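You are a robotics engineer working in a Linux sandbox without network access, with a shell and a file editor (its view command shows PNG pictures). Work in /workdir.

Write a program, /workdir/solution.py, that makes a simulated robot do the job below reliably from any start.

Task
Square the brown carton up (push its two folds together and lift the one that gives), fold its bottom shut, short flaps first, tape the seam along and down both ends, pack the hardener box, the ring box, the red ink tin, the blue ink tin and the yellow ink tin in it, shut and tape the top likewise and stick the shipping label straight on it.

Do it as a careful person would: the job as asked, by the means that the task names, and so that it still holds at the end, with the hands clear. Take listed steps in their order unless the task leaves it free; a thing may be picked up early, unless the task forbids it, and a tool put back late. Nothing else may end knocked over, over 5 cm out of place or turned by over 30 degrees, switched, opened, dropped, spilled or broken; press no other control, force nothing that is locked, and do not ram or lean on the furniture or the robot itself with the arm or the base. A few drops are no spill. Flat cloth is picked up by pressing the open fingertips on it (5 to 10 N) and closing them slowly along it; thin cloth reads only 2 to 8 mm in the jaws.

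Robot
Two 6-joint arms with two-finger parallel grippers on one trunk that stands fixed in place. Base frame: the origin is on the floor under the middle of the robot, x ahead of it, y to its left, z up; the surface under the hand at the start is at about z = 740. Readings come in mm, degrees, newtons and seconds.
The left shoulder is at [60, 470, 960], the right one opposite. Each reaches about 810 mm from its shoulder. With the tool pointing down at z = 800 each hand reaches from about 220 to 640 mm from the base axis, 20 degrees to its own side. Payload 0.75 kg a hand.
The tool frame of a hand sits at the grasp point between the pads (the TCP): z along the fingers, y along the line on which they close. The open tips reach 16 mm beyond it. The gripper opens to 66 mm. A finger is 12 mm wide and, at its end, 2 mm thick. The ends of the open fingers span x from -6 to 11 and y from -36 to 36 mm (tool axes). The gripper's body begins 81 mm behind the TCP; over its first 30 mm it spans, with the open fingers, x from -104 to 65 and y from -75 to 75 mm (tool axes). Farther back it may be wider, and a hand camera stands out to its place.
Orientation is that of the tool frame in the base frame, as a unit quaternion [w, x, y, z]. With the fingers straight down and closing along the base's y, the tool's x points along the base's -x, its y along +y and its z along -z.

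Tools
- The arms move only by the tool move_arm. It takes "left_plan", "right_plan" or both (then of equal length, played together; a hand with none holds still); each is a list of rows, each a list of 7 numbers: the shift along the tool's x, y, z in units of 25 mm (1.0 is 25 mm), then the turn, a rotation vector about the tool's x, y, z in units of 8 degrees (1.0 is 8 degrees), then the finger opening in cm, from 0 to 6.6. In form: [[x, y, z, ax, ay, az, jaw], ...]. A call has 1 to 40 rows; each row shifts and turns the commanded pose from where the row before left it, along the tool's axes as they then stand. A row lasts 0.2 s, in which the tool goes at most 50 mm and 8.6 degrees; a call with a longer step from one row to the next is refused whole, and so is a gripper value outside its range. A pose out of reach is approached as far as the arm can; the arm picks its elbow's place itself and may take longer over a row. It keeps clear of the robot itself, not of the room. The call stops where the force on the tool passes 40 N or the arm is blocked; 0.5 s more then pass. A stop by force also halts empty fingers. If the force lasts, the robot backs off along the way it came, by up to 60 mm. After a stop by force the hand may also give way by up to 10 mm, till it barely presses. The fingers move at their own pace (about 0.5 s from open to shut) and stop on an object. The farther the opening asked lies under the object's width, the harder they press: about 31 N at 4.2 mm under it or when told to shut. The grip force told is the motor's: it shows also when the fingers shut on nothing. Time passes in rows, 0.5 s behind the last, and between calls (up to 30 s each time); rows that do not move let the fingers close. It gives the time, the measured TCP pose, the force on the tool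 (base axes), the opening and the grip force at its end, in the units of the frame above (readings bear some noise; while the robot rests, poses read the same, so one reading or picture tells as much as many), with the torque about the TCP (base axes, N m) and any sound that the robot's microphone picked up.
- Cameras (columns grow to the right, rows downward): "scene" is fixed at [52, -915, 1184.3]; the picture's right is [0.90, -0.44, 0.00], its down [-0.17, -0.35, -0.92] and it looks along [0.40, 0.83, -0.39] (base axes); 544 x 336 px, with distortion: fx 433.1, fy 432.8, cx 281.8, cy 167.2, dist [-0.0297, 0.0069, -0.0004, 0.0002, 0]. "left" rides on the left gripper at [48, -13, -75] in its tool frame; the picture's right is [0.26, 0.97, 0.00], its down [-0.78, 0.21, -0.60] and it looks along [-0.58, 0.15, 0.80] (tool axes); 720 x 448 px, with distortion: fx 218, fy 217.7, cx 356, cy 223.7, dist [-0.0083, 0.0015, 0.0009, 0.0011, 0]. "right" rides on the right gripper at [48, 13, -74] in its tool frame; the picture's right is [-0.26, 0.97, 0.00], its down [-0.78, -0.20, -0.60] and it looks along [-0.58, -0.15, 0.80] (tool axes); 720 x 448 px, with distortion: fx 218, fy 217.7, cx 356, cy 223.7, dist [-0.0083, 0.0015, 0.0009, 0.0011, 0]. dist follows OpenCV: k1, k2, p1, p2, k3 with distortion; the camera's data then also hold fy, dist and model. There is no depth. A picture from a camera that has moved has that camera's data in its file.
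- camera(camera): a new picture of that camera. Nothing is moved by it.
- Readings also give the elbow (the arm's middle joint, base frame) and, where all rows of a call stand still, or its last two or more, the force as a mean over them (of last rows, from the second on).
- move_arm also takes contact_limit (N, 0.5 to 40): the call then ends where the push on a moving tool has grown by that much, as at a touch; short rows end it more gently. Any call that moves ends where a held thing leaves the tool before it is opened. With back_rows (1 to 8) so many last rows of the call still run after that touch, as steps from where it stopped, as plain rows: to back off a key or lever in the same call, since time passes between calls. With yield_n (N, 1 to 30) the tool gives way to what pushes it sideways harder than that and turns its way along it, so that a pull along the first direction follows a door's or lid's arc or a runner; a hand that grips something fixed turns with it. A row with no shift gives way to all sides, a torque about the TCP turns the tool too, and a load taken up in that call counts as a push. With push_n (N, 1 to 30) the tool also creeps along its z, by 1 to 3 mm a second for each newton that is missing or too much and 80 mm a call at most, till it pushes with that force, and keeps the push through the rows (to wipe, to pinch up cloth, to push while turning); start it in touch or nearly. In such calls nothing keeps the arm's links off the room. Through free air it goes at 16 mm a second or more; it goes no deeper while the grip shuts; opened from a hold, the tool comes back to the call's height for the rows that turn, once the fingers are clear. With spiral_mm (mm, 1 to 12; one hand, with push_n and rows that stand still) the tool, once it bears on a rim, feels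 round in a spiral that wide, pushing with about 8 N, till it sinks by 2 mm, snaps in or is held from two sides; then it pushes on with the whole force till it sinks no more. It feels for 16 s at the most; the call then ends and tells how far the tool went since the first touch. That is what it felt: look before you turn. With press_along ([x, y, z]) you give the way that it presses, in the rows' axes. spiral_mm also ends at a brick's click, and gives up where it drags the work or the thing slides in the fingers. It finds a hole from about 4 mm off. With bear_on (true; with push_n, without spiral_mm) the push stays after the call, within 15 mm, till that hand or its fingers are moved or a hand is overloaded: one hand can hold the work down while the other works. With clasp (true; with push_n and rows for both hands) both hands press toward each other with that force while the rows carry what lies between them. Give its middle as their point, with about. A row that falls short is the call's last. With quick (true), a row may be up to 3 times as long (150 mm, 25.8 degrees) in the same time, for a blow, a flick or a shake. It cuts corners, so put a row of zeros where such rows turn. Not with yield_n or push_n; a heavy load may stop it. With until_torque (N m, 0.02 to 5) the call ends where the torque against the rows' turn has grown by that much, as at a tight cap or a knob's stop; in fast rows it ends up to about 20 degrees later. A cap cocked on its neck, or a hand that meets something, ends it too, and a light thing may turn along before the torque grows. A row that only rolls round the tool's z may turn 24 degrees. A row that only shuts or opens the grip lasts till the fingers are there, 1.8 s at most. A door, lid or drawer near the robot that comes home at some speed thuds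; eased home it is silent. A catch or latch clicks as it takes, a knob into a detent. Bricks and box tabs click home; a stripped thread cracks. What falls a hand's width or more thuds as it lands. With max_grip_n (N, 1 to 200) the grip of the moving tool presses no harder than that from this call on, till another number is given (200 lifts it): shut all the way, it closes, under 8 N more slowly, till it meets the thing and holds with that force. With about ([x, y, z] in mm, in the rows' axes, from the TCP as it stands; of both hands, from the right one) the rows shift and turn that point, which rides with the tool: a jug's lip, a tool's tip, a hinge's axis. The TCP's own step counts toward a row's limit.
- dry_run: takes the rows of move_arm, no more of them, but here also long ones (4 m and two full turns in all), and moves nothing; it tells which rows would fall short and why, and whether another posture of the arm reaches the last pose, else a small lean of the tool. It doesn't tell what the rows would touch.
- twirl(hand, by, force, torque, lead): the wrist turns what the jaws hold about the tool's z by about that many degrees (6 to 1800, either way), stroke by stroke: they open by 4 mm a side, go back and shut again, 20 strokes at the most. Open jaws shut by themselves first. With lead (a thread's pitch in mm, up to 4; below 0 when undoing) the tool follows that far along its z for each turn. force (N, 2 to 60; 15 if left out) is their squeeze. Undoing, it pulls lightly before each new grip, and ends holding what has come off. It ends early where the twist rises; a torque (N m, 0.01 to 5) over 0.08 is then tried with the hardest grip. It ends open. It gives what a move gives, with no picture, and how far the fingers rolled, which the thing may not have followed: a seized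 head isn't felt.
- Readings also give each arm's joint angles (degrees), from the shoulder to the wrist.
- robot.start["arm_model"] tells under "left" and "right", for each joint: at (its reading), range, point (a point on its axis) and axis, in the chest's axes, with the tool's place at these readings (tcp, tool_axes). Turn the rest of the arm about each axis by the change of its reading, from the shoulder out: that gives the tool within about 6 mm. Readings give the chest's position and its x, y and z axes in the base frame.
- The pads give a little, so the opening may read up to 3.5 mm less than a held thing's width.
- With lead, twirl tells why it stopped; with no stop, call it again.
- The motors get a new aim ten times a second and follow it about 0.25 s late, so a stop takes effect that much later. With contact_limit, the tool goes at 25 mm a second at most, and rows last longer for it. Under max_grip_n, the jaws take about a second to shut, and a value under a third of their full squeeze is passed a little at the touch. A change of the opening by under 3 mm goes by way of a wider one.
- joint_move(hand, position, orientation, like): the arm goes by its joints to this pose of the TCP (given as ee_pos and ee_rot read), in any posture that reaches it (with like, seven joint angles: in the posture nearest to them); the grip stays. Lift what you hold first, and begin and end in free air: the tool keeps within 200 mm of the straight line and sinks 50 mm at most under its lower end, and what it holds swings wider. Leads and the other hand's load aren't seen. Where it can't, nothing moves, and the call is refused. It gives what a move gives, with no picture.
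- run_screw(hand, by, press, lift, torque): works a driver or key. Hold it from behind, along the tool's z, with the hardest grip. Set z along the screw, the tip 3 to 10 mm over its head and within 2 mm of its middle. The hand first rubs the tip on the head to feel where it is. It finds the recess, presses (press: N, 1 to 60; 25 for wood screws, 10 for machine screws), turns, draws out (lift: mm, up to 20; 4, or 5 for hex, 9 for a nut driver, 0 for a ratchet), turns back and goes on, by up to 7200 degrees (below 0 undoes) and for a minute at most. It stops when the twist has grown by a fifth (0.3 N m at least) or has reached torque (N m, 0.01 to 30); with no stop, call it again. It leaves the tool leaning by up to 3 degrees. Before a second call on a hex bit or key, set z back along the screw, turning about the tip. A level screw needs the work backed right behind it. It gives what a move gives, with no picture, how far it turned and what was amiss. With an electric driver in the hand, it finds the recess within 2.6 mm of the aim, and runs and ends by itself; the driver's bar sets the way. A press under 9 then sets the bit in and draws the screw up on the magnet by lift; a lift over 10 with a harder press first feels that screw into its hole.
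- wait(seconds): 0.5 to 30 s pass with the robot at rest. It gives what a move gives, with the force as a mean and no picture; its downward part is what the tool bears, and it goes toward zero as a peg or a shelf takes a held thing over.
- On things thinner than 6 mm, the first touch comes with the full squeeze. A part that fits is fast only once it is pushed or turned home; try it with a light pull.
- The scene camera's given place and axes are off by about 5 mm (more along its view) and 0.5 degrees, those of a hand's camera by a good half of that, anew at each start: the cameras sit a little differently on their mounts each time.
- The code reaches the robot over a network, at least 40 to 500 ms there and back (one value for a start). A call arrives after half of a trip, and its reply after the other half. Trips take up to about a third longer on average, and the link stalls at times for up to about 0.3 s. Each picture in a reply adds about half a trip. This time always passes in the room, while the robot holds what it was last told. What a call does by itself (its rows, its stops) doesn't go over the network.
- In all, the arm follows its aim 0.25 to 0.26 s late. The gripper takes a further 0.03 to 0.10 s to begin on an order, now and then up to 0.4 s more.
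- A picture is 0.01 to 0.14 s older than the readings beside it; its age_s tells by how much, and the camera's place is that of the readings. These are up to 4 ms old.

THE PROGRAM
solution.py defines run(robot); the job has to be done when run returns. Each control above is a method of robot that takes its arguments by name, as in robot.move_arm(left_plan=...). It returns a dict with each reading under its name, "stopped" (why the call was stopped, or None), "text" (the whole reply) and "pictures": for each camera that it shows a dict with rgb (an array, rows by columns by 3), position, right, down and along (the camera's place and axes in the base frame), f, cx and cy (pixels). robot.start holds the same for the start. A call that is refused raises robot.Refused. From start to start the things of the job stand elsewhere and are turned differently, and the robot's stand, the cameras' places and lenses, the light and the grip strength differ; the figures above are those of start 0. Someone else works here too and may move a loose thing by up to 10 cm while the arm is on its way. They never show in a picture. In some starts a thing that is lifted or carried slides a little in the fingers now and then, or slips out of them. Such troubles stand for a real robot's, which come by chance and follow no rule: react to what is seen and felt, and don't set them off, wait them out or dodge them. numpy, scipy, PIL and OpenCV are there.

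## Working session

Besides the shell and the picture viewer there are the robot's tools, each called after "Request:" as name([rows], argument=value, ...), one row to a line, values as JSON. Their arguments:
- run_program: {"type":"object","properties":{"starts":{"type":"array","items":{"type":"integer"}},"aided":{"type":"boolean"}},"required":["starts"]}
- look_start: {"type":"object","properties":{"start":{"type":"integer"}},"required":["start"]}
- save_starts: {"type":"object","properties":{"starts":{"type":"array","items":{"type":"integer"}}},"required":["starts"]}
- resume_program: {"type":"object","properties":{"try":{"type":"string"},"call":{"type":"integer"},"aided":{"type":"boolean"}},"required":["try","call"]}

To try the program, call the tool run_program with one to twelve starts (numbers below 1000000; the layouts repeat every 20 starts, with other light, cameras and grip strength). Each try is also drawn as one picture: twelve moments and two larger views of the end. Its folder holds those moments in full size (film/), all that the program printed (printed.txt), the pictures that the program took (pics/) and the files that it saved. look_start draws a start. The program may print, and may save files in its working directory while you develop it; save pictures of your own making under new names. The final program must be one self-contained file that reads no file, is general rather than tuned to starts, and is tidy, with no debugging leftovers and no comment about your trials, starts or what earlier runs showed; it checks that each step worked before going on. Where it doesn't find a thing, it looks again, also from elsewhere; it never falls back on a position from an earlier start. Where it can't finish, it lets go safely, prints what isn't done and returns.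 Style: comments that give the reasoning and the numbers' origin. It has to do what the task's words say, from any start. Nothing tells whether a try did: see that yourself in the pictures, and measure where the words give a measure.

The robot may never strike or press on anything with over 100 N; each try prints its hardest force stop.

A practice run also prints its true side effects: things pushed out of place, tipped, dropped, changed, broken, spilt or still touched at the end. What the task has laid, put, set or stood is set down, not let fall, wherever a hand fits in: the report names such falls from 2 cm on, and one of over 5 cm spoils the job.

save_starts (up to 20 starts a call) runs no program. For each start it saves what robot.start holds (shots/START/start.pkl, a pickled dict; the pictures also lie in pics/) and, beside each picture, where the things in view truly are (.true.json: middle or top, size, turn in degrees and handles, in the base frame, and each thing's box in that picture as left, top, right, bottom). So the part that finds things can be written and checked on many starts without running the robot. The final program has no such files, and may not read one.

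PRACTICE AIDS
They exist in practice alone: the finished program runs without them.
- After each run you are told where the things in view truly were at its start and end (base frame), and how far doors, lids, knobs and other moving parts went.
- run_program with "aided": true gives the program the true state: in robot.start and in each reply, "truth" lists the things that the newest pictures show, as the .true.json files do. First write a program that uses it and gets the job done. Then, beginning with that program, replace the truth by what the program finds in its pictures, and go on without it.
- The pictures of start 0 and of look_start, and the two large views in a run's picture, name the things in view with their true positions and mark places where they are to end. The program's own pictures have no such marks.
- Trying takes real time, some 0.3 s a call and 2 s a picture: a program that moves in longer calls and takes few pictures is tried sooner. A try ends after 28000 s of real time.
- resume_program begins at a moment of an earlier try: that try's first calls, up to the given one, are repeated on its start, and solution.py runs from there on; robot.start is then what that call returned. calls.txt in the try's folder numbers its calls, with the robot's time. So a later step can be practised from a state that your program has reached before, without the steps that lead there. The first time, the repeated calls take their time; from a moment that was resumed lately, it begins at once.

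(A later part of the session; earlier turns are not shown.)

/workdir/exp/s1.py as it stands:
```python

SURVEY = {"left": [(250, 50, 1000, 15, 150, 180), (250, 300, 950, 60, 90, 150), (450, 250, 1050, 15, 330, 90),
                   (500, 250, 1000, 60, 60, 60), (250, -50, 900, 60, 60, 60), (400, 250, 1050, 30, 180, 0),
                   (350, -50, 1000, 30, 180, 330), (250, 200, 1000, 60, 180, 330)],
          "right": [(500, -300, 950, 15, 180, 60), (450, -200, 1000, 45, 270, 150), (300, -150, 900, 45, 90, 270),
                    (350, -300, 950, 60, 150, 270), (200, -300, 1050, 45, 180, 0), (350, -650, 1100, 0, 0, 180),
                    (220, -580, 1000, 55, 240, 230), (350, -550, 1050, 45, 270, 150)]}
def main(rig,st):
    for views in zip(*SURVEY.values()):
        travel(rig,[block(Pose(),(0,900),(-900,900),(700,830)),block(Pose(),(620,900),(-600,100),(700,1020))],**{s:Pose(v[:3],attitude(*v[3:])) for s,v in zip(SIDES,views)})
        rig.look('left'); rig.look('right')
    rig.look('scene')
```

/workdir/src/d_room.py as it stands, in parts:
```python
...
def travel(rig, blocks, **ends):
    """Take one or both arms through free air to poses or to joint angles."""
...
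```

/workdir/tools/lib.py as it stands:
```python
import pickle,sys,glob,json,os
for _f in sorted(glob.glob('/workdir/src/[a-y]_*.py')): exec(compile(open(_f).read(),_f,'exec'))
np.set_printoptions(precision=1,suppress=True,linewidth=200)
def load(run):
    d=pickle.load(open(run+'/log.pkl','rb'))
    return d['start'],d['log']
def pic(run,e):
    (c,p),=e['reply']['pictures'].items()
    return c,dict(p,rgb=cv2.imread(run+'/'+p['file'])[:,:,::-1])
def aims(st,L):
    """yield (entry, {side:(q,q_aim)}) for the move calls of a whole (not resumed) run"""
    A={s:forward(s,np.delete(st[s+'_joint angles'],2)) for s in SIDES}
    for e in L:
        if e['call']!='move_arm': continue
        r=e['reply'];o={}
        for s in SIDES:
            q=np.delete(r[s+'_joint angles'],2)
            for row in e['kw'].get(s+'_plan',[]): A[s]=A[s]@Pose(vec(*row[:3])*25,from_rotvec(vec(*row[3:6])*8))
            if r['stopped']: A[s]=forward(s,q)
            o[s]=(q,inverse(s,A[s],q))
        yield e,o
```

Request:
run_program(starts=[0,1,2,3,4,5,6,7,8,9], aided=true)

```text
start 0: the program ran to its end; ended at 38 s after 25 calls; force stops 0; side effects: none; picture: runs/040_start0/film.png
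truly, at the start (base frame, mm): brown carton middle [351.0, -196.0, 742.0], turned -81.0 degrees; hardener box middle [546.0, 180.0, 756.0], turned 146.0 degrees; brown carton inside top [307.0, -203.0, 823.0], turned -81.0 degrees; ring box middle [474.0, -13.0, 752.0], turned -91.0 degrees; ink tin middle [317.0, -1.0, 760.0], turned 49.0 degrees; ink tin middle [433.0, 123.0, 760.0], turned 107.0 degrees; ink tin middle [365.0, 266.0, 760.0], turned -114.0 degrees; shipping label middle [560.0, 13.0, 815.0], turned -89.0 degrees; brown carton back top flap middle [466.0, -340.0, 751.0], turned to 0.0 degrees (shut 90.0, open 0.0); brown carton front top flap middle [442.0, -182.0, 742.0], turned to 0.0 degrees (shut 90.0, open 0.0); brown carton back wall middle [376.0, -354.0, 751.0], turned to 178.0 degrees (shut 90.0, open 0.0); brown carton left top flap middle [433.0, -153.0, 748.0], turned to 0.0 degrees (shut 90.0, open 0.0); brown carton right top flap middle [467.0, -370.0, 745.0], turned to -0.0 degrees (shut 90.0, open 0.0); brown carton left wall middle [347.0, -166.0, 748.0], turned to 2.0 degrees (shut 90.0, open 0.0); brown carton right wall middle [381.0, -384.0, 745.0], turned to 2.0 degrees (shut 90.0, open 0.0); brown carton back bottom flap middle [286.0, -368.0, 751.0], turned to 0.0 degrees (shut 90.0, open 0.0)
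truly, at the end (base frame, mm): brown carton middle [351.0, -196.0, 742.0], turned -81.0 degrees; hardener box middle [546.0, 180.0, 756.0], turned 146.0 degrees; brown carton inside top [307.0, -203.0, 823.0], turned -81.0 degrees; ring box middle [474.0, -13.0, 752.0], turned -91.0 degrees; ink tin middle [317.0, -1.0, 760.0], turned 49.0 degrees; ink tin middle [433.0, 123.0, 760.0], turned 107.0 degrees; ink tin middle [365.0, 266.0, 760.0], turned -114.0 degrees; shipping label middle [560.0, 13.0, 815.0], turned -89.0 degrees; red tape gun middle [472.0, -602.0, 769.0], turned 25.0 degrees; brown carton right bottom flap middle [294.0, -397.0, 745.0], turned to -0.0 degrees (shut 90.0, open 0.0); brown carton right wall middle [381.0, -384.0, 745.0], turned to 2.0 degrees (shut 90.0, open 0.0); brown carton back bottom flap middle [286.0, -368.0, 751.0], turned to 0.0 degrees (shut 90.0, open 0.0); brown carton back wall middle [376.0, -354.0, 751.0], turned to 178.0 degrees (shut 90.0, open 0.0); brown carton right top flap middle [467.0, -370.0, 745.0], turned to -0.0 degrees (shut 90.0, open 0.0); brown carton back top flap middle [466.0, -340.0, 751.0], turned to 0.0 degrees (shut 90.0, open 0.0); label feeder middle [586.0, 14.0, 777.0], turned -89.0 degrees
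truly, parts that move: brown carton back top flap turns from 90 (shut) to 0 (open) degrees: 0 at the start, 0 to 0 on the way, 0 at the end; brown carton front top flap turns from 90 (shut) to 0 (open) degrees: 0 at the start, 0 to 0 on the way, 0 at the end; brown carton back wall turns from 90 (shut) to 0 (open) degrees: 178 at the start, 178 to 178 on the way, 178 at the end; brown carton left top flap turns from 90 (shut) to 0 (open) degrees: 0 at the start, 0 to 0 on the way, 0 at the end; brown carton right top flap turns from 90 (shut) to 0 (open) degrees: -0 at the start, -0 to -0 on the way, -0 at the end; brown carton left wall turns from 90 (shut) to 0 (open) degrees: 2 at the start, 2 to 2 on the way, 2 at the end; brown carton right wall turns from 90 (shut) to 0 (open) degrees: 2 at the start, 2 to 2 on the way, 2 at the end; brown carton back bottom flap turns from 90 (shut) to 0 (open) degrees: 0 at the start, 0 to 0 on the way, 0 at the end

start 1: the program ran to its end; ended at 37 s after 25 calls; force stops 0; side effects: none; picture: runs/040_start1/film.png
truly, at the start (base frame, mm): brown carton middle [470.0, -99.0, 742.0], turned -68.0 degrees; hardener box middle [440.0, 151.0, 756.0], turned 86.0 degrees; brown carton inside top [429.0, -115.0, 823.0], turned -68.0 degrees; ring box middle [560.0, 288.0, 752.0], turned -149.0 degrees; ink tin middle [316.0, 87.0, 760.0], turned 7.0 degrees; ink tin middle [337.0, 169.0, 760.0], turned -21.0 degrees; ink tin middle [353.0, 308.0, 760.0], turned 129.0 degrees; shipping label middle [599.0, 119.0, 815.0], turned -73.0 degrees; brown carton left bottom flap middle [378.0, -103.0, 748.0], turned to 0.0 degrees (shut 90.0, open 0.0); brown carton front bottom flap middle [385.0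, -132.0, 742.0], turned to 0.0 degrees (shut 90.0, open 0.0); brown carton left wall middle [459.0, -71.0, 748.0], turned to 2.0 degrees (shut 90.0, open 0.0); brown carton back bottom flap middle [444.0, -281.0, 751.0], turned to 0.0 degrees (shut 90.0, open 0.0); brown carton left top flap middle [540.0, -38.0, 748.0], turned to 0.0 degrees (shut 90.0, open 0.0); brown carton right bottom flap middle [459.0, -308.0, 745.0], turned to -0.0 degrees (shut 90.0, open 0.0); brown carton back wall middle [529.0, -247.0, 751.0], turned to 178.0 degrees (shut 90.0, open 0.0); brown carton front top flap middle [555.0, -65.0, 742.0], turned to 0.0 degrees (shut 90.0, open 0.0)
truly, at the end (base frame, mm): brown carton middle [470.0, -99.0, 742.0], turned -68.0 degrees; hardener box middle [440.0, 151.0, 756.0], turned 86.0 degrees; brown carton inside top [429.0, -115.0, 823.0], turned -68.0 degrees; ring box middle [560.0, 288.0, 752.0], turned -149.0 degrees; ink tin middle [316.0, 87.0, 760.0], turned 7.0 degrees; ink tin middle [337.0, 169.0, 760.0], turned -21.0 degrees; ink tin middle [353.0, 308.0, 760.0], turned 129.0 degrees; shipping label middle [599.0, 119.0, 815.0], turned -73.0 degrees; red tape gun middle [483.0, -459.0, 769.0], turned 13.0 degrees; brown carton right bottom flap middle [459.0, -308.0, 745.0], turned to -0.0 degrees (shut 90.0, open 0.0); brown carton back bottom flap middle [444.0, -281.0, 751.0], turned to 0.0 degrees (shut 90.0, open 0.0); brown carton left bottom flap middle [378.0, -103.0, 748.0], turned to 0.0 degrees (shut 90.0, open 0.0); brown carton left wall middle [459.0, -71.0, 748.0], turned to 2.0 degrees (shut 90.0, open 0.0); brown carton front bottom flap middle [385.0, -132.0, 742.0], turned to 0.0 degrees (shut 90.0, open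 0.0)
truly, parts that move: brown carton left bottom flap turns from 90 (shut) to 0 (open) degrees: 0 at the start, 0 to 0 on the way, 0 at the end; brown carton front bottom flap turns from 90 (shut) to 0 (open) degrees: 0 at the start, 0 to 0 on the way, 0 at the end; brown carton left wall turns from 90 (shut) to 0 (open) degrees: 2 at the start, 2 to 2 on the way, 2 at the end; brown carton back bottom flap turns from 90 (shut) to 0 (open) degrees: 0 at the start, 0 to 0 on the way, 0 at the end; brown carton left top flap turns from 90 (shut) to 0 (open) degrees: 0 at the start, 0 to 0 on the way, 0 at the end; brown carton right bottom flap turns from 90 (shut) to 0 (open) degrees: -0 at the start, -0 to -0 on the way, -0 at the end; brown carton back wall turns from 90 (shut) to 0 (open) degrees: 178 at the start, 178 to 178 on the way, 178 at the end; brown carton front top flap turns from 90 (shut) to 0 (open) degrees: 0 at the start, 0 to 0 on the way, 0 at the end

start 2: the program ran to its end; ended at 40 s after 25 calls; force stops 0; side effects: none; picture: runs/040_start2/film.png
truly, at the start (base frame, mm): brown carton middle [348.0, -116.0, 742.0], turned -93.0 degrees; hardener box middle [376.0, 311.0, 756.0], turned 22.0 degrees; brown carton inside top [304.0, -114.0, 823.0], turned -93.0 degrees; ring box middle [407.0, 53.0, 752.0], turned -162.0 degrees; ink tin middle [279.0, 57.0, 760.0], turned -16.0 degrees; ink tin middle [354.0, 161.0, 760.0], turned 30.0 degrees; ink tin middle [432.0, 135.0, 760.0], turned 3.0 degrees; shipping label middle [522.0, 93.0, 815.0], turned -105.0 degrees; brown carton left wall middle [350.0, -86.0, 748.0], turned to 2.0 degrees (shut 90.0, open 0.0); brown carton left bottom flap middle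 [262.0, -82.0, 748.0], turned to 0.0 degrees (shut 90.0, open 0.0); brown carton front bottom flap middle [257.0, -112.0, 742.0], turned to 0.0 degrees (shut 90.0, open 0.0); brown carton left top flap middle [437.0, -90.0, 748.0], turned to 0.0 degrees (shut 90.0, open 0.0); brown carton front top flap middle [440.0, -120.0, 742.0], turned to 0.0 degrees (shut 90.0, open 0.0); brown carton back wall middle [341.0, -276.0, 751.0], turned to 178.0 degrees (shut 90.0, open 0.0); brown carton back bottom flap middle [250.0, -272.0, 751.0], turned to 0.0 degrees (shut 90.0, open 0.0); brown carton back top flap middle [432.0, -280.0, 751.0], turned to 0.0 degrees (shut 90.0, open 0.0)
truly, at the end (base frame, mm): brown carton middle [348.0, -116.0, 742.0], turned -93.0 degrees; hardener box middle [376.0, 311.0, 756.0], turned 22.0 degrees; brown carton inside top [304.0, -114.0, 823.0], turned -93.0 degrees; ring box middle [407.0, 53.0, 752.0], turned -162.0 degrees; ink tin middle [279.0, 57.0, 760.0], turned -16.0 degrees; ink tin middle [354.0, 161.0, 760.0], turned 30.0 degrees; ink tin middle [432.0, 135.0, 760.0], turned 3.0 degrees; shipping label middle [522.0, 93.0, 815.0], turned -105.0 degrees; red tape gun middle [435.0, -466.0, 769.0], turned 13.0 degrees; brown carton right wall middle [340.0, -306.0, 745.0], turned to 2.0 degrees (shut 90.0, open 0.0); label feeder middle [547.0, 87.0, 777.0], turned -105.0 degrees; brown carton left bottom flap middle [262.0, -82.0, 748.0], turned to 0.0 degrees (shut 90.0, open 0.0); brown carton right top flap middle [427.0, -310.0, 745.0], turned to -0.0 degrees (shut 90.0, open 0.0); brown carton right bottom flap middle [252.0, -302.0, 745.0], turned to -0.0 degrees (shut 90.0, open 0.0); brown carton back wall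 middle [341.0, -276.0, 751.0], turned to 178.0 degrees (shut 90.0, open 0.0); brown carton left wall middle [350.0, -86.0, 748.0], turned to 2.0 degrees (shut 90.0, open 0.0)
truly, parts that move: brown carton left wall turns from 90 (shut) to 0 (open) degrees: 2 at the start, 2 to 2 on the way, 2 at the end; brown carton left bottom flap turns from 90 (shut) to 0 (open) degrees: 0 at the start, 0 to 0 on the way, 0 at the end; brown carton front bottom flap turns from 90 (shut) to 0 (open) degrees: 0 at the start, 0 to 0 on the way, 0 at the end; brown carton left top flap turns from 90 (shut) to 0 (open) degrees: 0 at the start, 0 to 0 on the way, 0 at the end; brown carton front top flap turns from 90 (shut) to 0 (open) degrees: 0 at the start, 0 to 0 on the way, 0 at the end; brown carton back wall turns from 90 (shut) to 0 (open) degrees: 178 at the start, 178 to 178 on the way, 178 at the end; brown carton back bottom flap turns from 90 (shut) to 0 (open) degrees: 0 at the start, 0 to 0 on the way, 0 at the end; brown carton back top flap turns from 90 (shut) to 0 (open) degrees: 0 at the start, 0 to 0 on the way, 0 at the end

start 3: the program ran to its end; ended at 43 s after 25 calls; force stops 0; side effects: none; picture: runs/040_start3/film.png
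truly, at the start (base frame, mm): brown carton middle [388.0, -225.0, 742.0], turned -77.0 degrees; hardener box middle [424.0, 220.0, 756.0], turned 122.0 degrees; brown carton inside top [344.0, -235.0, 823.0], turned -77.0 degrees; ring box middle [447.0, -31.0, 752.0], turned -15.0 degrees; ink tin middle [331.0, -44.0, 760.0], turned -61.0 degrees; ink tin middle [311.0, 73.0, 760.0], turned -17.0 degrees; ink tin middle [397.0, 89.0, 760.0], turned -13.0 degrees; shipping label middle [556.0, 157.0, 815.0], turned -74.0 degrees; brown carton left wall middle [381.0, -196.0, 748.0], turned to 2.0 degrees (shut 90.0, open 0.0); brown carton left top flap middle [466.0, -176.0, 748.0], turned to 0.0 degrees (shut 90.0, open 0.0); brown carton front top flap middle [476.0, -204.0, 742.0], turned to 0.0 degrees (shut 90.0, open 0.0); brown carton left bottom flap middle [295.0, -216.0, 748.0], turned to 0.0 degrees (shut 90.0, open 0.0); brown carton front bottom flap middle [299.0, -246.0, 742.0], turned to 0.0 degrees (shut 90.0, open 0.0); brown carton back wall middle [424.0, -381.0, 751.0], turned to 178.0 degrees (shut 90.0, open 0.0); brown carton back top flap middle [513.0, -360.0, 751.0], turned to 0.0 degrees (shut 90.0, open 0.0); brown carton back bottom flap middle [336.0, -402.0, 751.0], turned to 0.0 degrees (shut 90.0, open 0.0)
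truly, at the end (base frame, mm): brown carton middle [388.0, -225.0, 742.0], turned -77.0 degrees; hardener box middle [424.0, 220.0, 756.0], turned 122.0 degrees; brown carton inside top [344.0, -235.0, 823.0], turned -77.0 degrees; ring box middle [447.0, -31.0, 752.0], turned -15.0 degrees; ink tin middle [331.0, -44.0, 760.0], turned -61.0 degrees; ink tin middle [311.0, 73.0, 760.0], turned -17.0 degrees; ink tin middle [397.0, 89.0, 760.0], turned -13.0 degrees; shipping label middle [556.0, 157.0, 815.0], turned -74.0 degrees; brown carton right bottom flap middle [346.0, -430.0, 745.0], turned to -0.0 degrees (shut 90.0, open 0.0); brown carton back bottom flap middle [336.0, -402.0, 751.0], turned to 0.0 degrees (shut 90.0, open 0.0); brown carton back wall middle [424.0, -381.0, 751.0], turned to 178.0 degrees (shut 90.0, open 0.0); red tape gun middle [551.0, -550.0, 769.0], turned 13.0 degrees; brown carton back top flap middle [513.0, -360.0, 751.0], turned to 0.0 degrees (shut 90.0, open 0.0); label feeder middle [581.0, 164.0, 777.0], turned -74.0 degrees; brown carton front bottom flap middle [299.0, -246.0, 742.0], turned to 0.0 degrees (shut 90.0, open 0.0)
truly, parts that move: brown carton left wall turns from 90 (shut) to 0 (open) degrees: 2 at the start, 2 to 2 on the way, 2 at the end; brown carton left top flap turns from 90 (shut) to 0 (open) degrees: 0 at the start, 0 to 0 on the way, 0 at the end; brown carton front top flap turns from 90 (shut) to 0 (open) degrees: 0 at the start, 0 to 0 on the way, 0 at the end; brown carton left bottom flap turns from 90 (shut) to 0 (open) degrees: 0 at the start, 0 to 0 on the way, 0 at the end; brown carton front bottom flap turns from 90 (shut) to 0 (open) degrees: 0 at the start, 0 to 0 on the way,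 0 at the end; brown carton back wall turns from 90 (shut) to 0 (open) degrees: 178 at the start, 178 to 178 on the way, 178 at the end; brown carton back top flap turns from 90 (shut) to 0 (open) degrees: 0 at the start, 0 to 0 on the way, 0 at the end; brown carton back bottom flap turns from 90 (shut) to 0 (open) degrees: 0 at the start, 0 to 0 on the way, 0 at the end

start 4: the program ran to its end; ended at 38 s after 25 calls; force stops 0; side effects: none; picture: runs/040_start4/film.png
truly, at the start (base frame, mm): brown carton middle [380.0, -120.0, 742.0], turned -90.0 degrees; hardener box middle [410.0, 270.0, 756.0], turned -79.0 degrees; brown carton inside top [335.0, -120.0, 823.0], turned -90.0 degrees; ring box middle [417.0, 52.0, 752.0], turned -160.0 degrees; ink tin middle [311.0, 64.0, 760.0], turned -128.0 degrees; ink tin middle [278.0, 140.0, 760.0], turned -2.0 degrees; ink tin middle [495.0, 233.0, 760.0], turned 157.0 degrees; shipping label middle [520.0, 110.0, 815.0], turned -90.0 degrees; brown carton left bottom flap middle [293.0, -90.0, 748.0], turned to 0.0 degrees (shut 90.0, open 0.0); brown carton left wall middle [380.0, -90.0, 748.0], turned to 2.0 degrees (shut 90.0, open 0.0); brown carton front bottom flap middle [289.0, -120.0, 742.0], turned to 0.0 degrees (shut 90.0, open 0.0); brown carton left top flap middle [467.0, -90.0, 748.0], turned to 0.0 degrees (shut 90.0, open 0.0); brown carton back bottom flap middle [289.0, -280.0, 751.0], turned to 0.0 degrees (shut 90.0, open 0.0); brown carton front top flap middle [471.0, -120.0, 742.0], turned to 0.0 degrees (shut 90.0, open 0.0); brown carton back wall middle [380.0, -280.0, 751.0], turned to 178.0 degrees (shut 90.0, open 0.0); brown carton right bottom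 flap middle [293.0, -310.0, 745.0], turned to -0.0 degrees (shut 90.0, open 0.0)
truly, at the end (base frame, mm): brown carton middle [380.0, -120.0, 742.0], turned -90.0 degrees; hardener box middle [410.0, 270.0, 756.0], turned -79.0 degrees; brown carton inside top [335.0, -120.0, 823.0], turned -90.0 degrees; ring box middle [417.0, 52.0, 752.0], turned -160.0 degrees; ink tin middle [311.0, 64.0, 760.0], turned -128.0 degrees; ink tin middle [278.0, 140.0, 760.0], turned -2.0 degrees; ink tin middle [495.0, 233.0, 760.0], turned 157.0 degrees; shipping label middle [520.0, 110.0, 815.0], turned -90.0 degrees; red tape gun middle [409.0, -526.0, 769.0], turned 10.0 degrees; label feeder middle [546.0, 110.0, 777.0], turned -90.0 degrees; brown carton right wall middle [380.0, -310.0, 745.0], turned to 2.0 degrees (shut 90.0, open 0.0); brown carton right bottom flap middle [293.0, -310.0, 745.0], turned to -0.0 degrees (shut 90.0, open 0.0); brown carton left bottom flap middle [293.0, -90.0, 748.0], turned to 0.0 degrees (shut 90.0, open 0.0); brown carton back wall middle [380.0, -280.0, 751.0], turned to 178.0 degrees (shut 90.0, open 0.0); brown carton right top flap middle [467.0, -310.0, 745.0], turned to -0.0 degrees (shut 90.0, open 0.0); brown carton back bottom flap middle [289.0, -280.0, 751.0], turned to 0.0 degrees (shut 90.0, open 0.0)
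truly, parts that move: brown carton left bottom flap turns from 90 (shut) to 0 (open) degrees: 0 at the start, 0 to 0 on the way, 0 at the end; brown carton left wall turns from 90 (shut) to 0 (open) degrees: 2 at the start, 2 to 2 on the way, 2 at the end; brown carton front bottom flap turns from 90 (shut) to 0 (open) degrees: 0 at the start, 0 to 0 on the way, 0 at the end; brown carton left top flap turns from 90 (shut) to 0 (open) degrees: 0 at the start, 0 to 0 on the way, 0 at the end; brown carton back bottom flap turns from 90 (shut) to 0 (open) degrees: 0 at the start, 0 to 0 on the way, 0 at the end; brown carton front top flap turns from 90 (shut) to 0 (open) degrees: 0 at the start, 0 to 0 on the way, 0 at the end; brown carton back wall turns from 90 (shut) to 0 (open) degrees: 178 at the start, 178 to 178 on the way, 178 at the end; brown carton right bottom flap turns from 90 (shut) to 0 (open) degrees: -0 at the start, -0 to -0 on the way, -0 at the end

start 5: the program ran to its end; ended at 50 s after 25 calls; force stops 0; side effects: none; picture: runs/040_start5/film.png
truly, at the start (base frame, mm): brown carton middle [418.0, -175.0, 742.0], turned -86.0 degrees; hardener box middle [475.0, 177.0, 756.0], turned 3.0 degrees; brown carton inside top [374.0, -178.0, 823.0], turned -86.0 degrees; ring box middle [422.0, 48.0, 752.0], turned 141.0 degrees; ink tin middle [396.0, 284.0, 760.0], turned 80.0 degrees; ink tin middle [320.0, 50.0, 760.0], turned -17.0 degrees; ink tin middle [317.0, 174.0, 760.0], turned 1.0 degrees; shipping label middle [601.0, 44.0, 815.0], turned -56.0 degrees; brown carton left bottom flap middle [329.0, -151.0, 748.0], turned to 0.0 degrees (shut 90.0, open 0.0); brown carton left wall middle [416.0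, -145.0, 748.0], turned to 2.0 degrees (shut 90.0, open 0.0); brown carton front bottom flap middle [327.0, -181.0, 742.0], turned to 0.0 degrees (shut 90.0, open 0.0); brown carton left top flap middle [503.0, -139.0, 748.0], turned to 0.0 degrees (shut 90.0, open 0.0); brown carton front top flap middle [509.0, -169.0, 742.0], turned to 0.0 degrees (shut 90.0, open 0.0); brown carton back bottom flap middle [338.0, -341.0, 751.0], turned to 0.0 degrees (shut 90.0, open 0.0); brown carton back wall middle [429.0, -334.0, 751.0], turned to 178.0 degrees (shut 90.0, open 0.0); brown carton right bottom flap middle [344.0, -371.0, 745.0], turned to -0.0 degrees (shut 90.0, open 0.0)
truly, at the end (base frame, mm): brown carton middle [418.0, -175.0, 742.0], turned -86.0 degrees; hardener box middle [475.0, 177.0, 756.0], turned 3.0 degrees; brown carton inside top [374.0, -178.0, 823.0], turned -86.0 degrees; ring box middle [422.0, 48.0, 752.0], turned 141.0 degrees; ink tin middle [396.0, 284.0, 760.0], turned 80.0 degrees; ink tin middle [320.0, 50.0, 760.0], turned -17.0 degrees; ink tin middle [317.0, 174.0, 760.0], turned 1.0 degrees; shipping label middle [601.0, 44.0, 815.0], turned -56.0 degrees; red tape gun middle [479.0, -566.0, 769.0], turned 28.0 degrees; brown carton right bottom flap middle [344.0, -371.0, 745.0], turned to -0.0 degrees (shut 90.0, open 0.0); brown carton right wall middle [431.0, -365.0, 745.0], turned to 2.0 degrees (shut 90.0, open 0.0); brown carton back bottom flap middle [338.0, -341.0, 751.0], turned to 0.0 degrees (shut 90.0, open 0.0); brown carton back wall middle [429.0, -334.0, 751.0], turned to 178.0 degrees (shut 90.0, open 0.0); brown carton right top flap middle [518.0, -358.0, 745.0], turned to -0.0 degrees (shut 90.0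, open 0.0); brown carton back top flap middle [520.0, -328.0, 751.0], turned to 0.0 degrees (shut 90.0, open 0.0); brown carton left bottom flap middle [329.0, -151.0, 748.0], turned to 0.0 degrees (shut 90.0, open 0.0)
truly, parts that move: brown carton left bottom flap turns from 90 (shut) to 0 (open) degrees: 0 at the start, 0 to 0 on the way, 0 at the end; brown carton left wall turns from 90 (shut) to 0 (open) degrees: 2 at the start, 2 to 2 on the way, 2 at the end; brown carton front bottom flap turns from 90 (shut) to 0 (open) degrees: 0 at the start, 0 to 0 on the way, 0 at the end; brown carton left top flap turns from 90 (shut) to 0 (open) degrees: 0 at the start, 0 to 0 on the way, 0 at the end; brown carton front top flap turns from 90 (shut) to 0 (open) degrees: 0 at the start, 0 to 0 on the way, 0 at the end; brown carton back bottom flap turns from 90 (shut) to 0 (open) degrees: 0 at the start, 0 to 0 on the way, 0 at the end; brown carton back wall turns from 90 (shut) to 0 (open) degrees: 178 at the start, 178 to 178 on the way, 178 at the end; brown carton right bottom flap turns from 90 (shut) to 0 (open) degrees: -0 at the start, -0 to -0 on the way, -0 at the end

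start 6: the program ran to its end; ended at 44 s after 25 calls; force stops 0; side effects: none; picture: runs/040_start6/film.png
truly, at the start (base frame, mm): brown carton middle [382.0, -168.0, 742.0], turned -93.0 degrees; hardener box middle [512.0, 222.0, 756.0], turned -172.0 degrees; brown carton inside top [337.0, -166.0, 823.0], turned -93.0 degrees; ring box middle [400.0, 57.0, 752.0], turned 172.0 degrees; ink tin middle [279.0, 18.0, 760.0], turned 4.0 degrees; ink tin middle [373.0, 180.0, 760.0], turned 121.0 degrees; ink tin middle [268.0, 118.0, 760.0], turned -4.0 degrees; shipping label middle [555.0, 70.0, 815.0], turned -83.0 degrees; label feeder middle [581.0, 73.0, 777.0], turned -83.0 degrees; brown carton left bottom flap middle [296.0, -134.0, 748.0], turned to 0.0 degrees (shut 90.0, open 0.0); brown carton front bottom flap middle [291.0, -164.0, 742.0], turned to 0.0 degrees (shut 90.0, open 0.0); brown carton left wall middle [383.0, -138.0, 748.0], turned to 2.0 degrees (shut 90.0, open 0.0); brown carton left top flap middle [471.0, -142.0, 748.0], turned to 0.0 degrees (shut 90.0, open 0.0); brown carton back bottom flap middle [283.0, -323.0, 751.0], turned to 0.0 degrees (shut 90.0, open 0.0); brown carton back wall middle [374.0, -328.0, 751.0], turned to 178.0 degrees (shut 90.0, open 0.0); brown carton front top flap middle [473.0, -172.0, 742.0], turned to 0.0 degrees (shut 90.0, open 0.0)
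truly, at the end (base frame, mm): brown carton middle [382.0, -168.0, 742.0], turned -93.0 degrees; hardener box middle [512.0, 222.0, 756.0], turned -172.0 degrees; brown carton inside top [337.0, -166.0, 823.0], turned -93.0 degrees; ring box middle [400.0, 57.0, 752.0], turned 172.0 degrees; ink tin middle [279.0, 18.0, 760.0], turned 4.0 degrees; ink tin middle [373.0, 180.0, 760.0], turned 121.0 degrees; ink tin middle [268.0, 118.0, 760.0], turned -4.0 degrees; shipping label middle [555.0, 70.0, 815.0], turned -83.0 degrees; red tape gun middle [448.0, -564.0, 769.0], turned 11.0 degrees; brown carton right wall middle [373.0, -358.0, 745.0], turned to 2.0 degrees (shut 90.0, open 0.0); brown carton right bottom flap middle [286.0, -354.0, 745.0], turned to -0.0 degrees (shut 90.0, open 0.0); brown carton back wall middle [374.0, -328.0, 751.0], turned to 178.0 degrees (shut 90.0, open 0.0); brown carton right top flap middle [460.0, -362.0, 745.0], turned to -0.0 degrees (shut 90.0, open 0.0); brown carton back bottom flap middle [283.0, -323.0, 751.0], turned to 0.0 degrees (shut 90.0, open 0.0); brown carton back top flap middle [466.0, -332.0, 751.0], turned to 0.0 degrees (shut 90.0, open 0.0); label feeder middle [581.0, 73.0, 777.0], turned -83.0 degrees
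truly, parts that move: brown carton left bottom flap turns from 90 (shut) to 0 (open) degrees: 0 at the start, 0 to 0 on the way, 0 at the end; brown carton front bottom flap turns from 90 (shut) to 0 (open) degrees: 0 at the start, 0 to 0 on the way, 0 at the end; brown carton left wall turns from 90 (shut) to 0 (open) degrees: 2 at the start, 2 to 2 on the way, 2 at the end; brown carton left top flap turns from 90 (shut) to 0 (open) degrees: 0 at the start, 0 to 0 on the way, 0 at the end; brown carton back bottom flap turns from 90 (shut) to 0 (open) degrees: 0 at the start, 0 to 0 on the way, 0 at the end; brown carton back wall turns from 90 (shut) to 0 (open) degrees: 178 at the start, 178 to 178 on the way, 178 at the end; brown carton front top flap turns from 90 (shut) to 0 (open) degrees: 0 at the start, 0 to 0 on the way, 0 at the end; brown carton back top flap turns from 90 (shut) to 0 (open) degrees: 0 at the start, 0 to 0 on the way, 0 at the end

start 7: the program ran to its end; ended at 38 s after 25 calls; force stops 0; side effects: none; picture: runs/040_start7/film.png
truly, at the start (base frame, mm): brown carton middle [289.0, -204.0, 742.0], turned -62.0 degrees; hardener box middle [343.0, 114.0, 756.0], turned -18.0 degrees; brown carton inside top [250.0, -225.0, 823.0], turned -62.0 degrees; ring box middle [349.0, 8.0, 752.0], turned 50.0 degrees; ink tin middle [244.0, 2.0, 760.0], turned -32.0 degrees; ink tin middle [232.0, 141.0, 760.0], turned -4.0 degrees; ink tin middle [460.0, 165.0, 760.0], turned 34.0 degrees; shipping label middle [513.0, 25.0, 815.0], turned -104.0 degrees; label feeder middle [538.0, 18.0, 777.0], turned -104.0 degrees; brown carton back top flap middle [444.0, -304.0, 751.0], turned to 0.0 degrees (shut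 90.0, open 0.0); brown carton back wall middle [363.0, -346.0, 751.0], turned to 178.0 degrees (shut 90.0, open 0.0); brown carton front top flap middle [370.0, -162.0, 742.0], turned to 0.0 degrees (shut 90.0, open 0.0); brown carton left top flap middle [352.0, -137.0, 748.0], turned to 0.0 degrees (shut 90.0, open 0.0); brown carton left wall middle [275.0, -178.0, 748.0], turned to 2.0 degrees (shut 90.0, open 0.0); brown carton back bottom flap middle [282.0, -389.0, 751.0], turned to 0.0 degrees (shut 90.0, open 0.0); brown carton front bottom flap middle [208.0, -247.0, 742.0], turned to 0.0 degrees (shut 90.0, open 0.0)
truly, at the end (base frame, mm): brown carton middle [289.0, -204.0, 742.0], turned -62.0 degrees; hardener box middle [343.0, 114.0, 756.0], turned -18.0 degrees; brown carton inside top [250.0, -225.0, 823.0], turned -62.0 degrees; ring box middle [349.0, 8.0, 752.0], turned 50.0 degrees; ink tin middle [244.0, 2.0, 760.0], turned -32.0 degrees; ink tin middle [232.0, 141.0, 760.0], turned -4.0 degrees; ink tin middle [460.0, 165.0, 760.0], turned 34.0 degrees; shipping label middle [513.0, 25.0, 815.0], turned -104.0 degrees; red tape gun middle [379.0, -623.0, 769.0], turned -4.0 degrees; brown carton right bottom flap middle [300.0, -413.0, 745.0], turned to -0.0 degrees (shut 90.0, open 0.0); brown carton back bottom flap middle [282.0, -389.0, 751.0], turned to 0.0 degrees (shut 90.0, open 0.0); brown carton back wall middle [363.0, -346.0, 751.0], turned to 178.0 degrees (shut 90.0, open 0.0); brown carton back top flap middle [444.0, -304.0, 751.0], turned to 0.0 degrees (shut 90.0, open 0.0); label feeder middle [538.0, 18.0, 777.0], turned -104.0 degrees; brown carton left top flap middle [352.0, -137.0, 748.0], turned to 0.0 degrees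 (shut 90.0, open 0.0); brown carton front bottom flap middle [208.0, -247.0, 742.0], turned to 0.0 degrees (shut 90.0, open 0.0)
truly, parts that move: brown carton back top flap turns from 90 (shut) to 0 (open) degrees: 0 at the start, 0 to 0 on the way, 0 at the end; brown carton back wall turns from 90 (shut) to 0 (open) degrees: 178 at the start, 178 to 178 on the way, 178 at the end; brown carton front top flap turns from 90 (shut) to 0 (open) degrees: 0 at the start, 0 to 0 on the way, 0 at the end; brown carton left top flap turns from 90 (shut) to 0 (open) degrees: 0 at the start, 0 to 0 on the way, 0 at the end; brown carton left wall turns from 90 (shut) to 0 (open) degrees: 2 at the start, 2 to 2 on the way, 2 at the end; brown carton back bottom flap turns from 90 (shut) to 0 (open) degrees: 0 at the start, 0 to 0 on the way, 0 at the end; brown carton front bottom flap turns from 90 (shut) to 0 (open) degrees: 0 at the start, 0 to 0 on the way, 0 at the end; brown carton left bottom flap turns from 90 (shut) to 0 (open) degrees: 0 at the start, 0 to 0 on the way, 0 at the end

start 8: the program ran to its end; ended at 40 s after 25 calls; force stops 0; side effects: none; picture: runs/040_start8/film.png
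truly, at the start (base frame, mm): brown carton middle [446.0, -192.0, 742.0], turned -73.0 degrees; hardener box middle [358.0, 187.0, 756.0], turned 148.0 degrees; brown carton inside top [404.0, -206.0, 823.0], turned -73.0 degrees; ring box middle [403.0, -2.0, 752.0], turned 42.0 degrees; ink tin middle [298.0, 9.0, 760.0], turned -1.0 degrees; ink tin middle [330.0, 94.0, 760.0], turned -4.0 degrees; ink tin middle [418.0, 90.0, 760.0], turned -13.0 degrees; shipping label middle [601.0, 41.0, 815.0], turned -124.0 degrees; brown carton back bottom flap middle [407.0, -372.0, 751.0], turned to 0.0 degrees (shut 90.0, open 0.0); brown carton back wall middle [494.0, -345.0, 751.0], turned to 178.0 degrees (shut 90.0, open 0.0); brown carton front bottom flap middle [359.0, -220.0, 742.0], turned to 0.0 degrees (shut 90.0, open 0.0); brown carton left bottom flap middle [354.0, -190.0, 748.0], turned to 0.0 degrees (shut 90.0, open 0.0); brown carton right bottom flap middle [420.0, -400.0, 745.0], turned to -0.0 degrees (shut 90.0, open 0.0); brown carton left wall middle [437.0, -164.0, 748.0], turned to 2.0 degrees (shut 90.0, open 0.0); brown carton right wall middle [503.0, -374.0, 745.0], turned to 2.0 degrees (shut 90.0, open 0.0); brown carton back top flap middle [581.0, -317.0, 751.0], turned to 0.0 degrees (shut 90.0, open 0.0)
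truly, at the end (base frame, mm): brown carton middle [446.0, -192.0, 742.0], turned -73.0 degrees; hardener box middle [358.0, 187.0, 756.0], turned 148.0 degrees; brown carton inside top [404.0, -206.0, 823.0], turned -73.0 degrees; ring box middle [403.0, -2.0, 752.0], turned 42.0 degrees; ink tin middle [298.0, 9.0, 760.0], turned -1.0 degrees; ink tin middle [330.0, 94.0, 760.0], turned -4.0 degrees; ink tin middle [418.0, 90.0, 760.0], turned -13.0 degrees; shipping label middle [601.0, 41.0, 815.0], turned -124.0 degrees; red tape gun middle [501.0, -585.0, 769.0], turned 12.0 degrees; brown carton right bottom flap middle [420.0, -400.0, 745.0], turned to -0.0 degrees (shut 90.0, open 0.0); brown carton back bottom flap middle [407.0, -372.0, 751.0], turned to 0.0 degrees (shut 90.0, open 0.0); brown carton right wall middle [503.0, -374.0, 745.0], turned to 2.0 degrees (shut 90.0, open 0.0); brown carton back wall middle [494.0, -345.0, 751.0], turned to 178.0 degrees (shut 90.0, open 0.0); brown carton right top flap middle [587.0, -347.0, 745.0], turned to -0.0 degrees (shut 90.0, open 0.0); brown carton back top flap middle [581.0, -317.0, 751.0], turned to 0.0 degrees (shut 90.0, open 0.0)
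truly, parts that move: brown carton back bottom flap turns from 90 (shut) to 0 (open) degrees: 0 at the start, 0 to 0 on the way, 0 at the end; brown carton back wall turns from 90 (shut) to 0 (open) degrees: 178 at the start, 178 to 178 on the way, 178 at the end; brown carton front bottom flap turns from 90 (shut) to 0 (open) degrees: 0 at the start, 0 to 0 on the way, 0 at the end; brown carton left bottom flap turns from 90 (shut) to 0 (open) degrees: 0 at the start, 0 to 0 on the way, 0 at the end; brown carton right bottom flap turns from 90 (shut) to 0 (open) degrees: -0 at the start, -0 to -0 on the way, -0 at the end; brown carton left wall turns from 90 (shut) to 0 (open) degrees: 2 at the start, 2 to 2 on the way, 2 at the end; brown carton right wall turns from 90 (shut) to 0 (open) degrees: 2 at the start, 2 to 2 on the way, 2 at the end; brown carton back top flap turns from 90 (shut) to 0 (open) degrees: 0 at the start, 0 to 0 on the way, 0 at the end

start 9: the program ran to its end; ended at 38 s after 25 calls; force stops 0; side effects: none; picture: runs/040_start9/film.png
truly, at the start (base frame, mm): hardener box middle [356.0, 301.0, 756.0], turned -37.0 degrees; brown carton inside top [260.0, -130.0, 823.0], turned -63.0 degrees; ring box middle [347.0, 77.0, 752.0], turned 174.0 degrees; ink tin middle [247.0, 113.0, 760.0], turned 109.0 degrees; ink tin middle [393.0, 165.0, 760.0], turned 10.0 degrees; ink tin middle [236.0, 284.0, 760.0], turned -17.0 degrees; shipping label middle [474.0, 207.0, 815.0], turned -89.0 degrees; brown carton left top flap middle [364.0, -44.0, 748.0], turned to 0.0 degrees (shut 90.0, open 0.0); brown carton left wall middle [286.0, -83.0, 748.0], turned to 2.0 degrees (shut 90.0, open 0.0); brown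 carton front top flap middle [381.0, -69.0, 742.0], turned to 0.0 degrees (shut 90.0, open 0.0); label feeder middle [500.0, 208.0, 777.0], turned -89.0 degrees; brown carton left bottom flap middle [208.0, -123.0, 748.0], turned to 0.0 degrees (shut 90.0, open 0.0); brown carton front bottom flap middle [218.0, -152.0, 742.0], turned to 0.0 degrees (shut 90.0, open 0.0); brown carton back top flap middle [453.0, -211.0, 751.0], turned to -0.0 degrees (shut 90.0, open 0.0); brown carton back wall middle [372.0, -253.0, 751.0], turned to 178.0 degrees (shut 90.0, open 0.0); brown carton back bottom flap middle [290.0, -294.0, 751.0], turned to 0.0 degrees (shut 90.0, open 0.0)
truly, at the end (base frame, mm): brown carton middle [299.0, -110.0, 742.0], turned -63.0 degrees; hardener box middle [356.0, 301.0, 756.0], turned -37.0 degrees; brown carton inside top [260.0, -130.0, 823.0], turned -63.0 degrees; ring box middle [347.0, 77.0, 752.0], turned 174.0 degrees; ink tin middle [247.0, 113.0, 760.0], turned 109.0 degrees; ink tin middle [393.0, 165.0, 760.0], turned 10.0 degrees; ink tin middle [236.0, 284.0, 760.0], turned -17.0 degrees; shipping label middle [474.0, 207.0, 815.0], turned -89.0 degrees; red tape gun middle [391.0, -502.0, 769.0], turned 24.0 degrees; label feeder middle [500.0, 208.0, 777.0], turned -89.0 degrees; brown carton left top flap middle [364.0, -44.0, 748.0], turned to 0.0 degrees (shut 90.0, open 0.0); brown carton left wall middle [286.0, -83.0, 748.0], turned to 2.0 degrees (shut 90.0, open 0.0); brown carton right bottom flap middle [308.0, -319.0, 745.0], turned to -0.0 degrees (shut 90.0, open 0.0); brown carton front top flap middle [381.0, -69.0, 742.0], turned to 0.0 degrees (shut 90.0, open 0.0); brown carton back bottom flap middle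 [290.0, -294.0, 751.0], turned to 0.0 degrees (shut 90.0, open 0.0); brown carton left bottom flap middle [208.0, -123.0, 748.0], turned to 0.0 degrees (shut 90.0, open 0.0)
truly, parts that move: brown carton left top flap turns from 90 (shut) to 0 (open) degrees: 0 at the start, 0 to 0 on the way, 0 at the end; brown carton left wall turns from 90 (shut) to 0 (open) degrees: 2 at the start, 2 to 2 on the way, 2 at the end; brown carton front top flap turns from 90 (shut) to 0 (open) degrees: 0 at the start, 0 to 0 on the way, 0 at the end; brown carton left bottom flap turns from 90 (shut) to 0 (open) degrees: 0 at the start, 0 to 0 on the way, 0 at the end; brown carton front bottom flap turns from 90 (shut) to 0 (open) degrees: 0 at the start, 0 to 0 on the way, 0 at the end; brown carton back top flap turns from 90 (shut) to 0 (open) degrees: -0 at the start, -0 to -0 on the way, -0 at the end; brown carton back wall turns from 90 (shut) to 0 (open) degrees: 178 at the start, 178 to 178 on the way, 178 at the end; brown carton back bottom flap turns from 90 (shut) to 0 (open) degrees: 0 at the start, 0 to 0 on the way, 0 at the end
```

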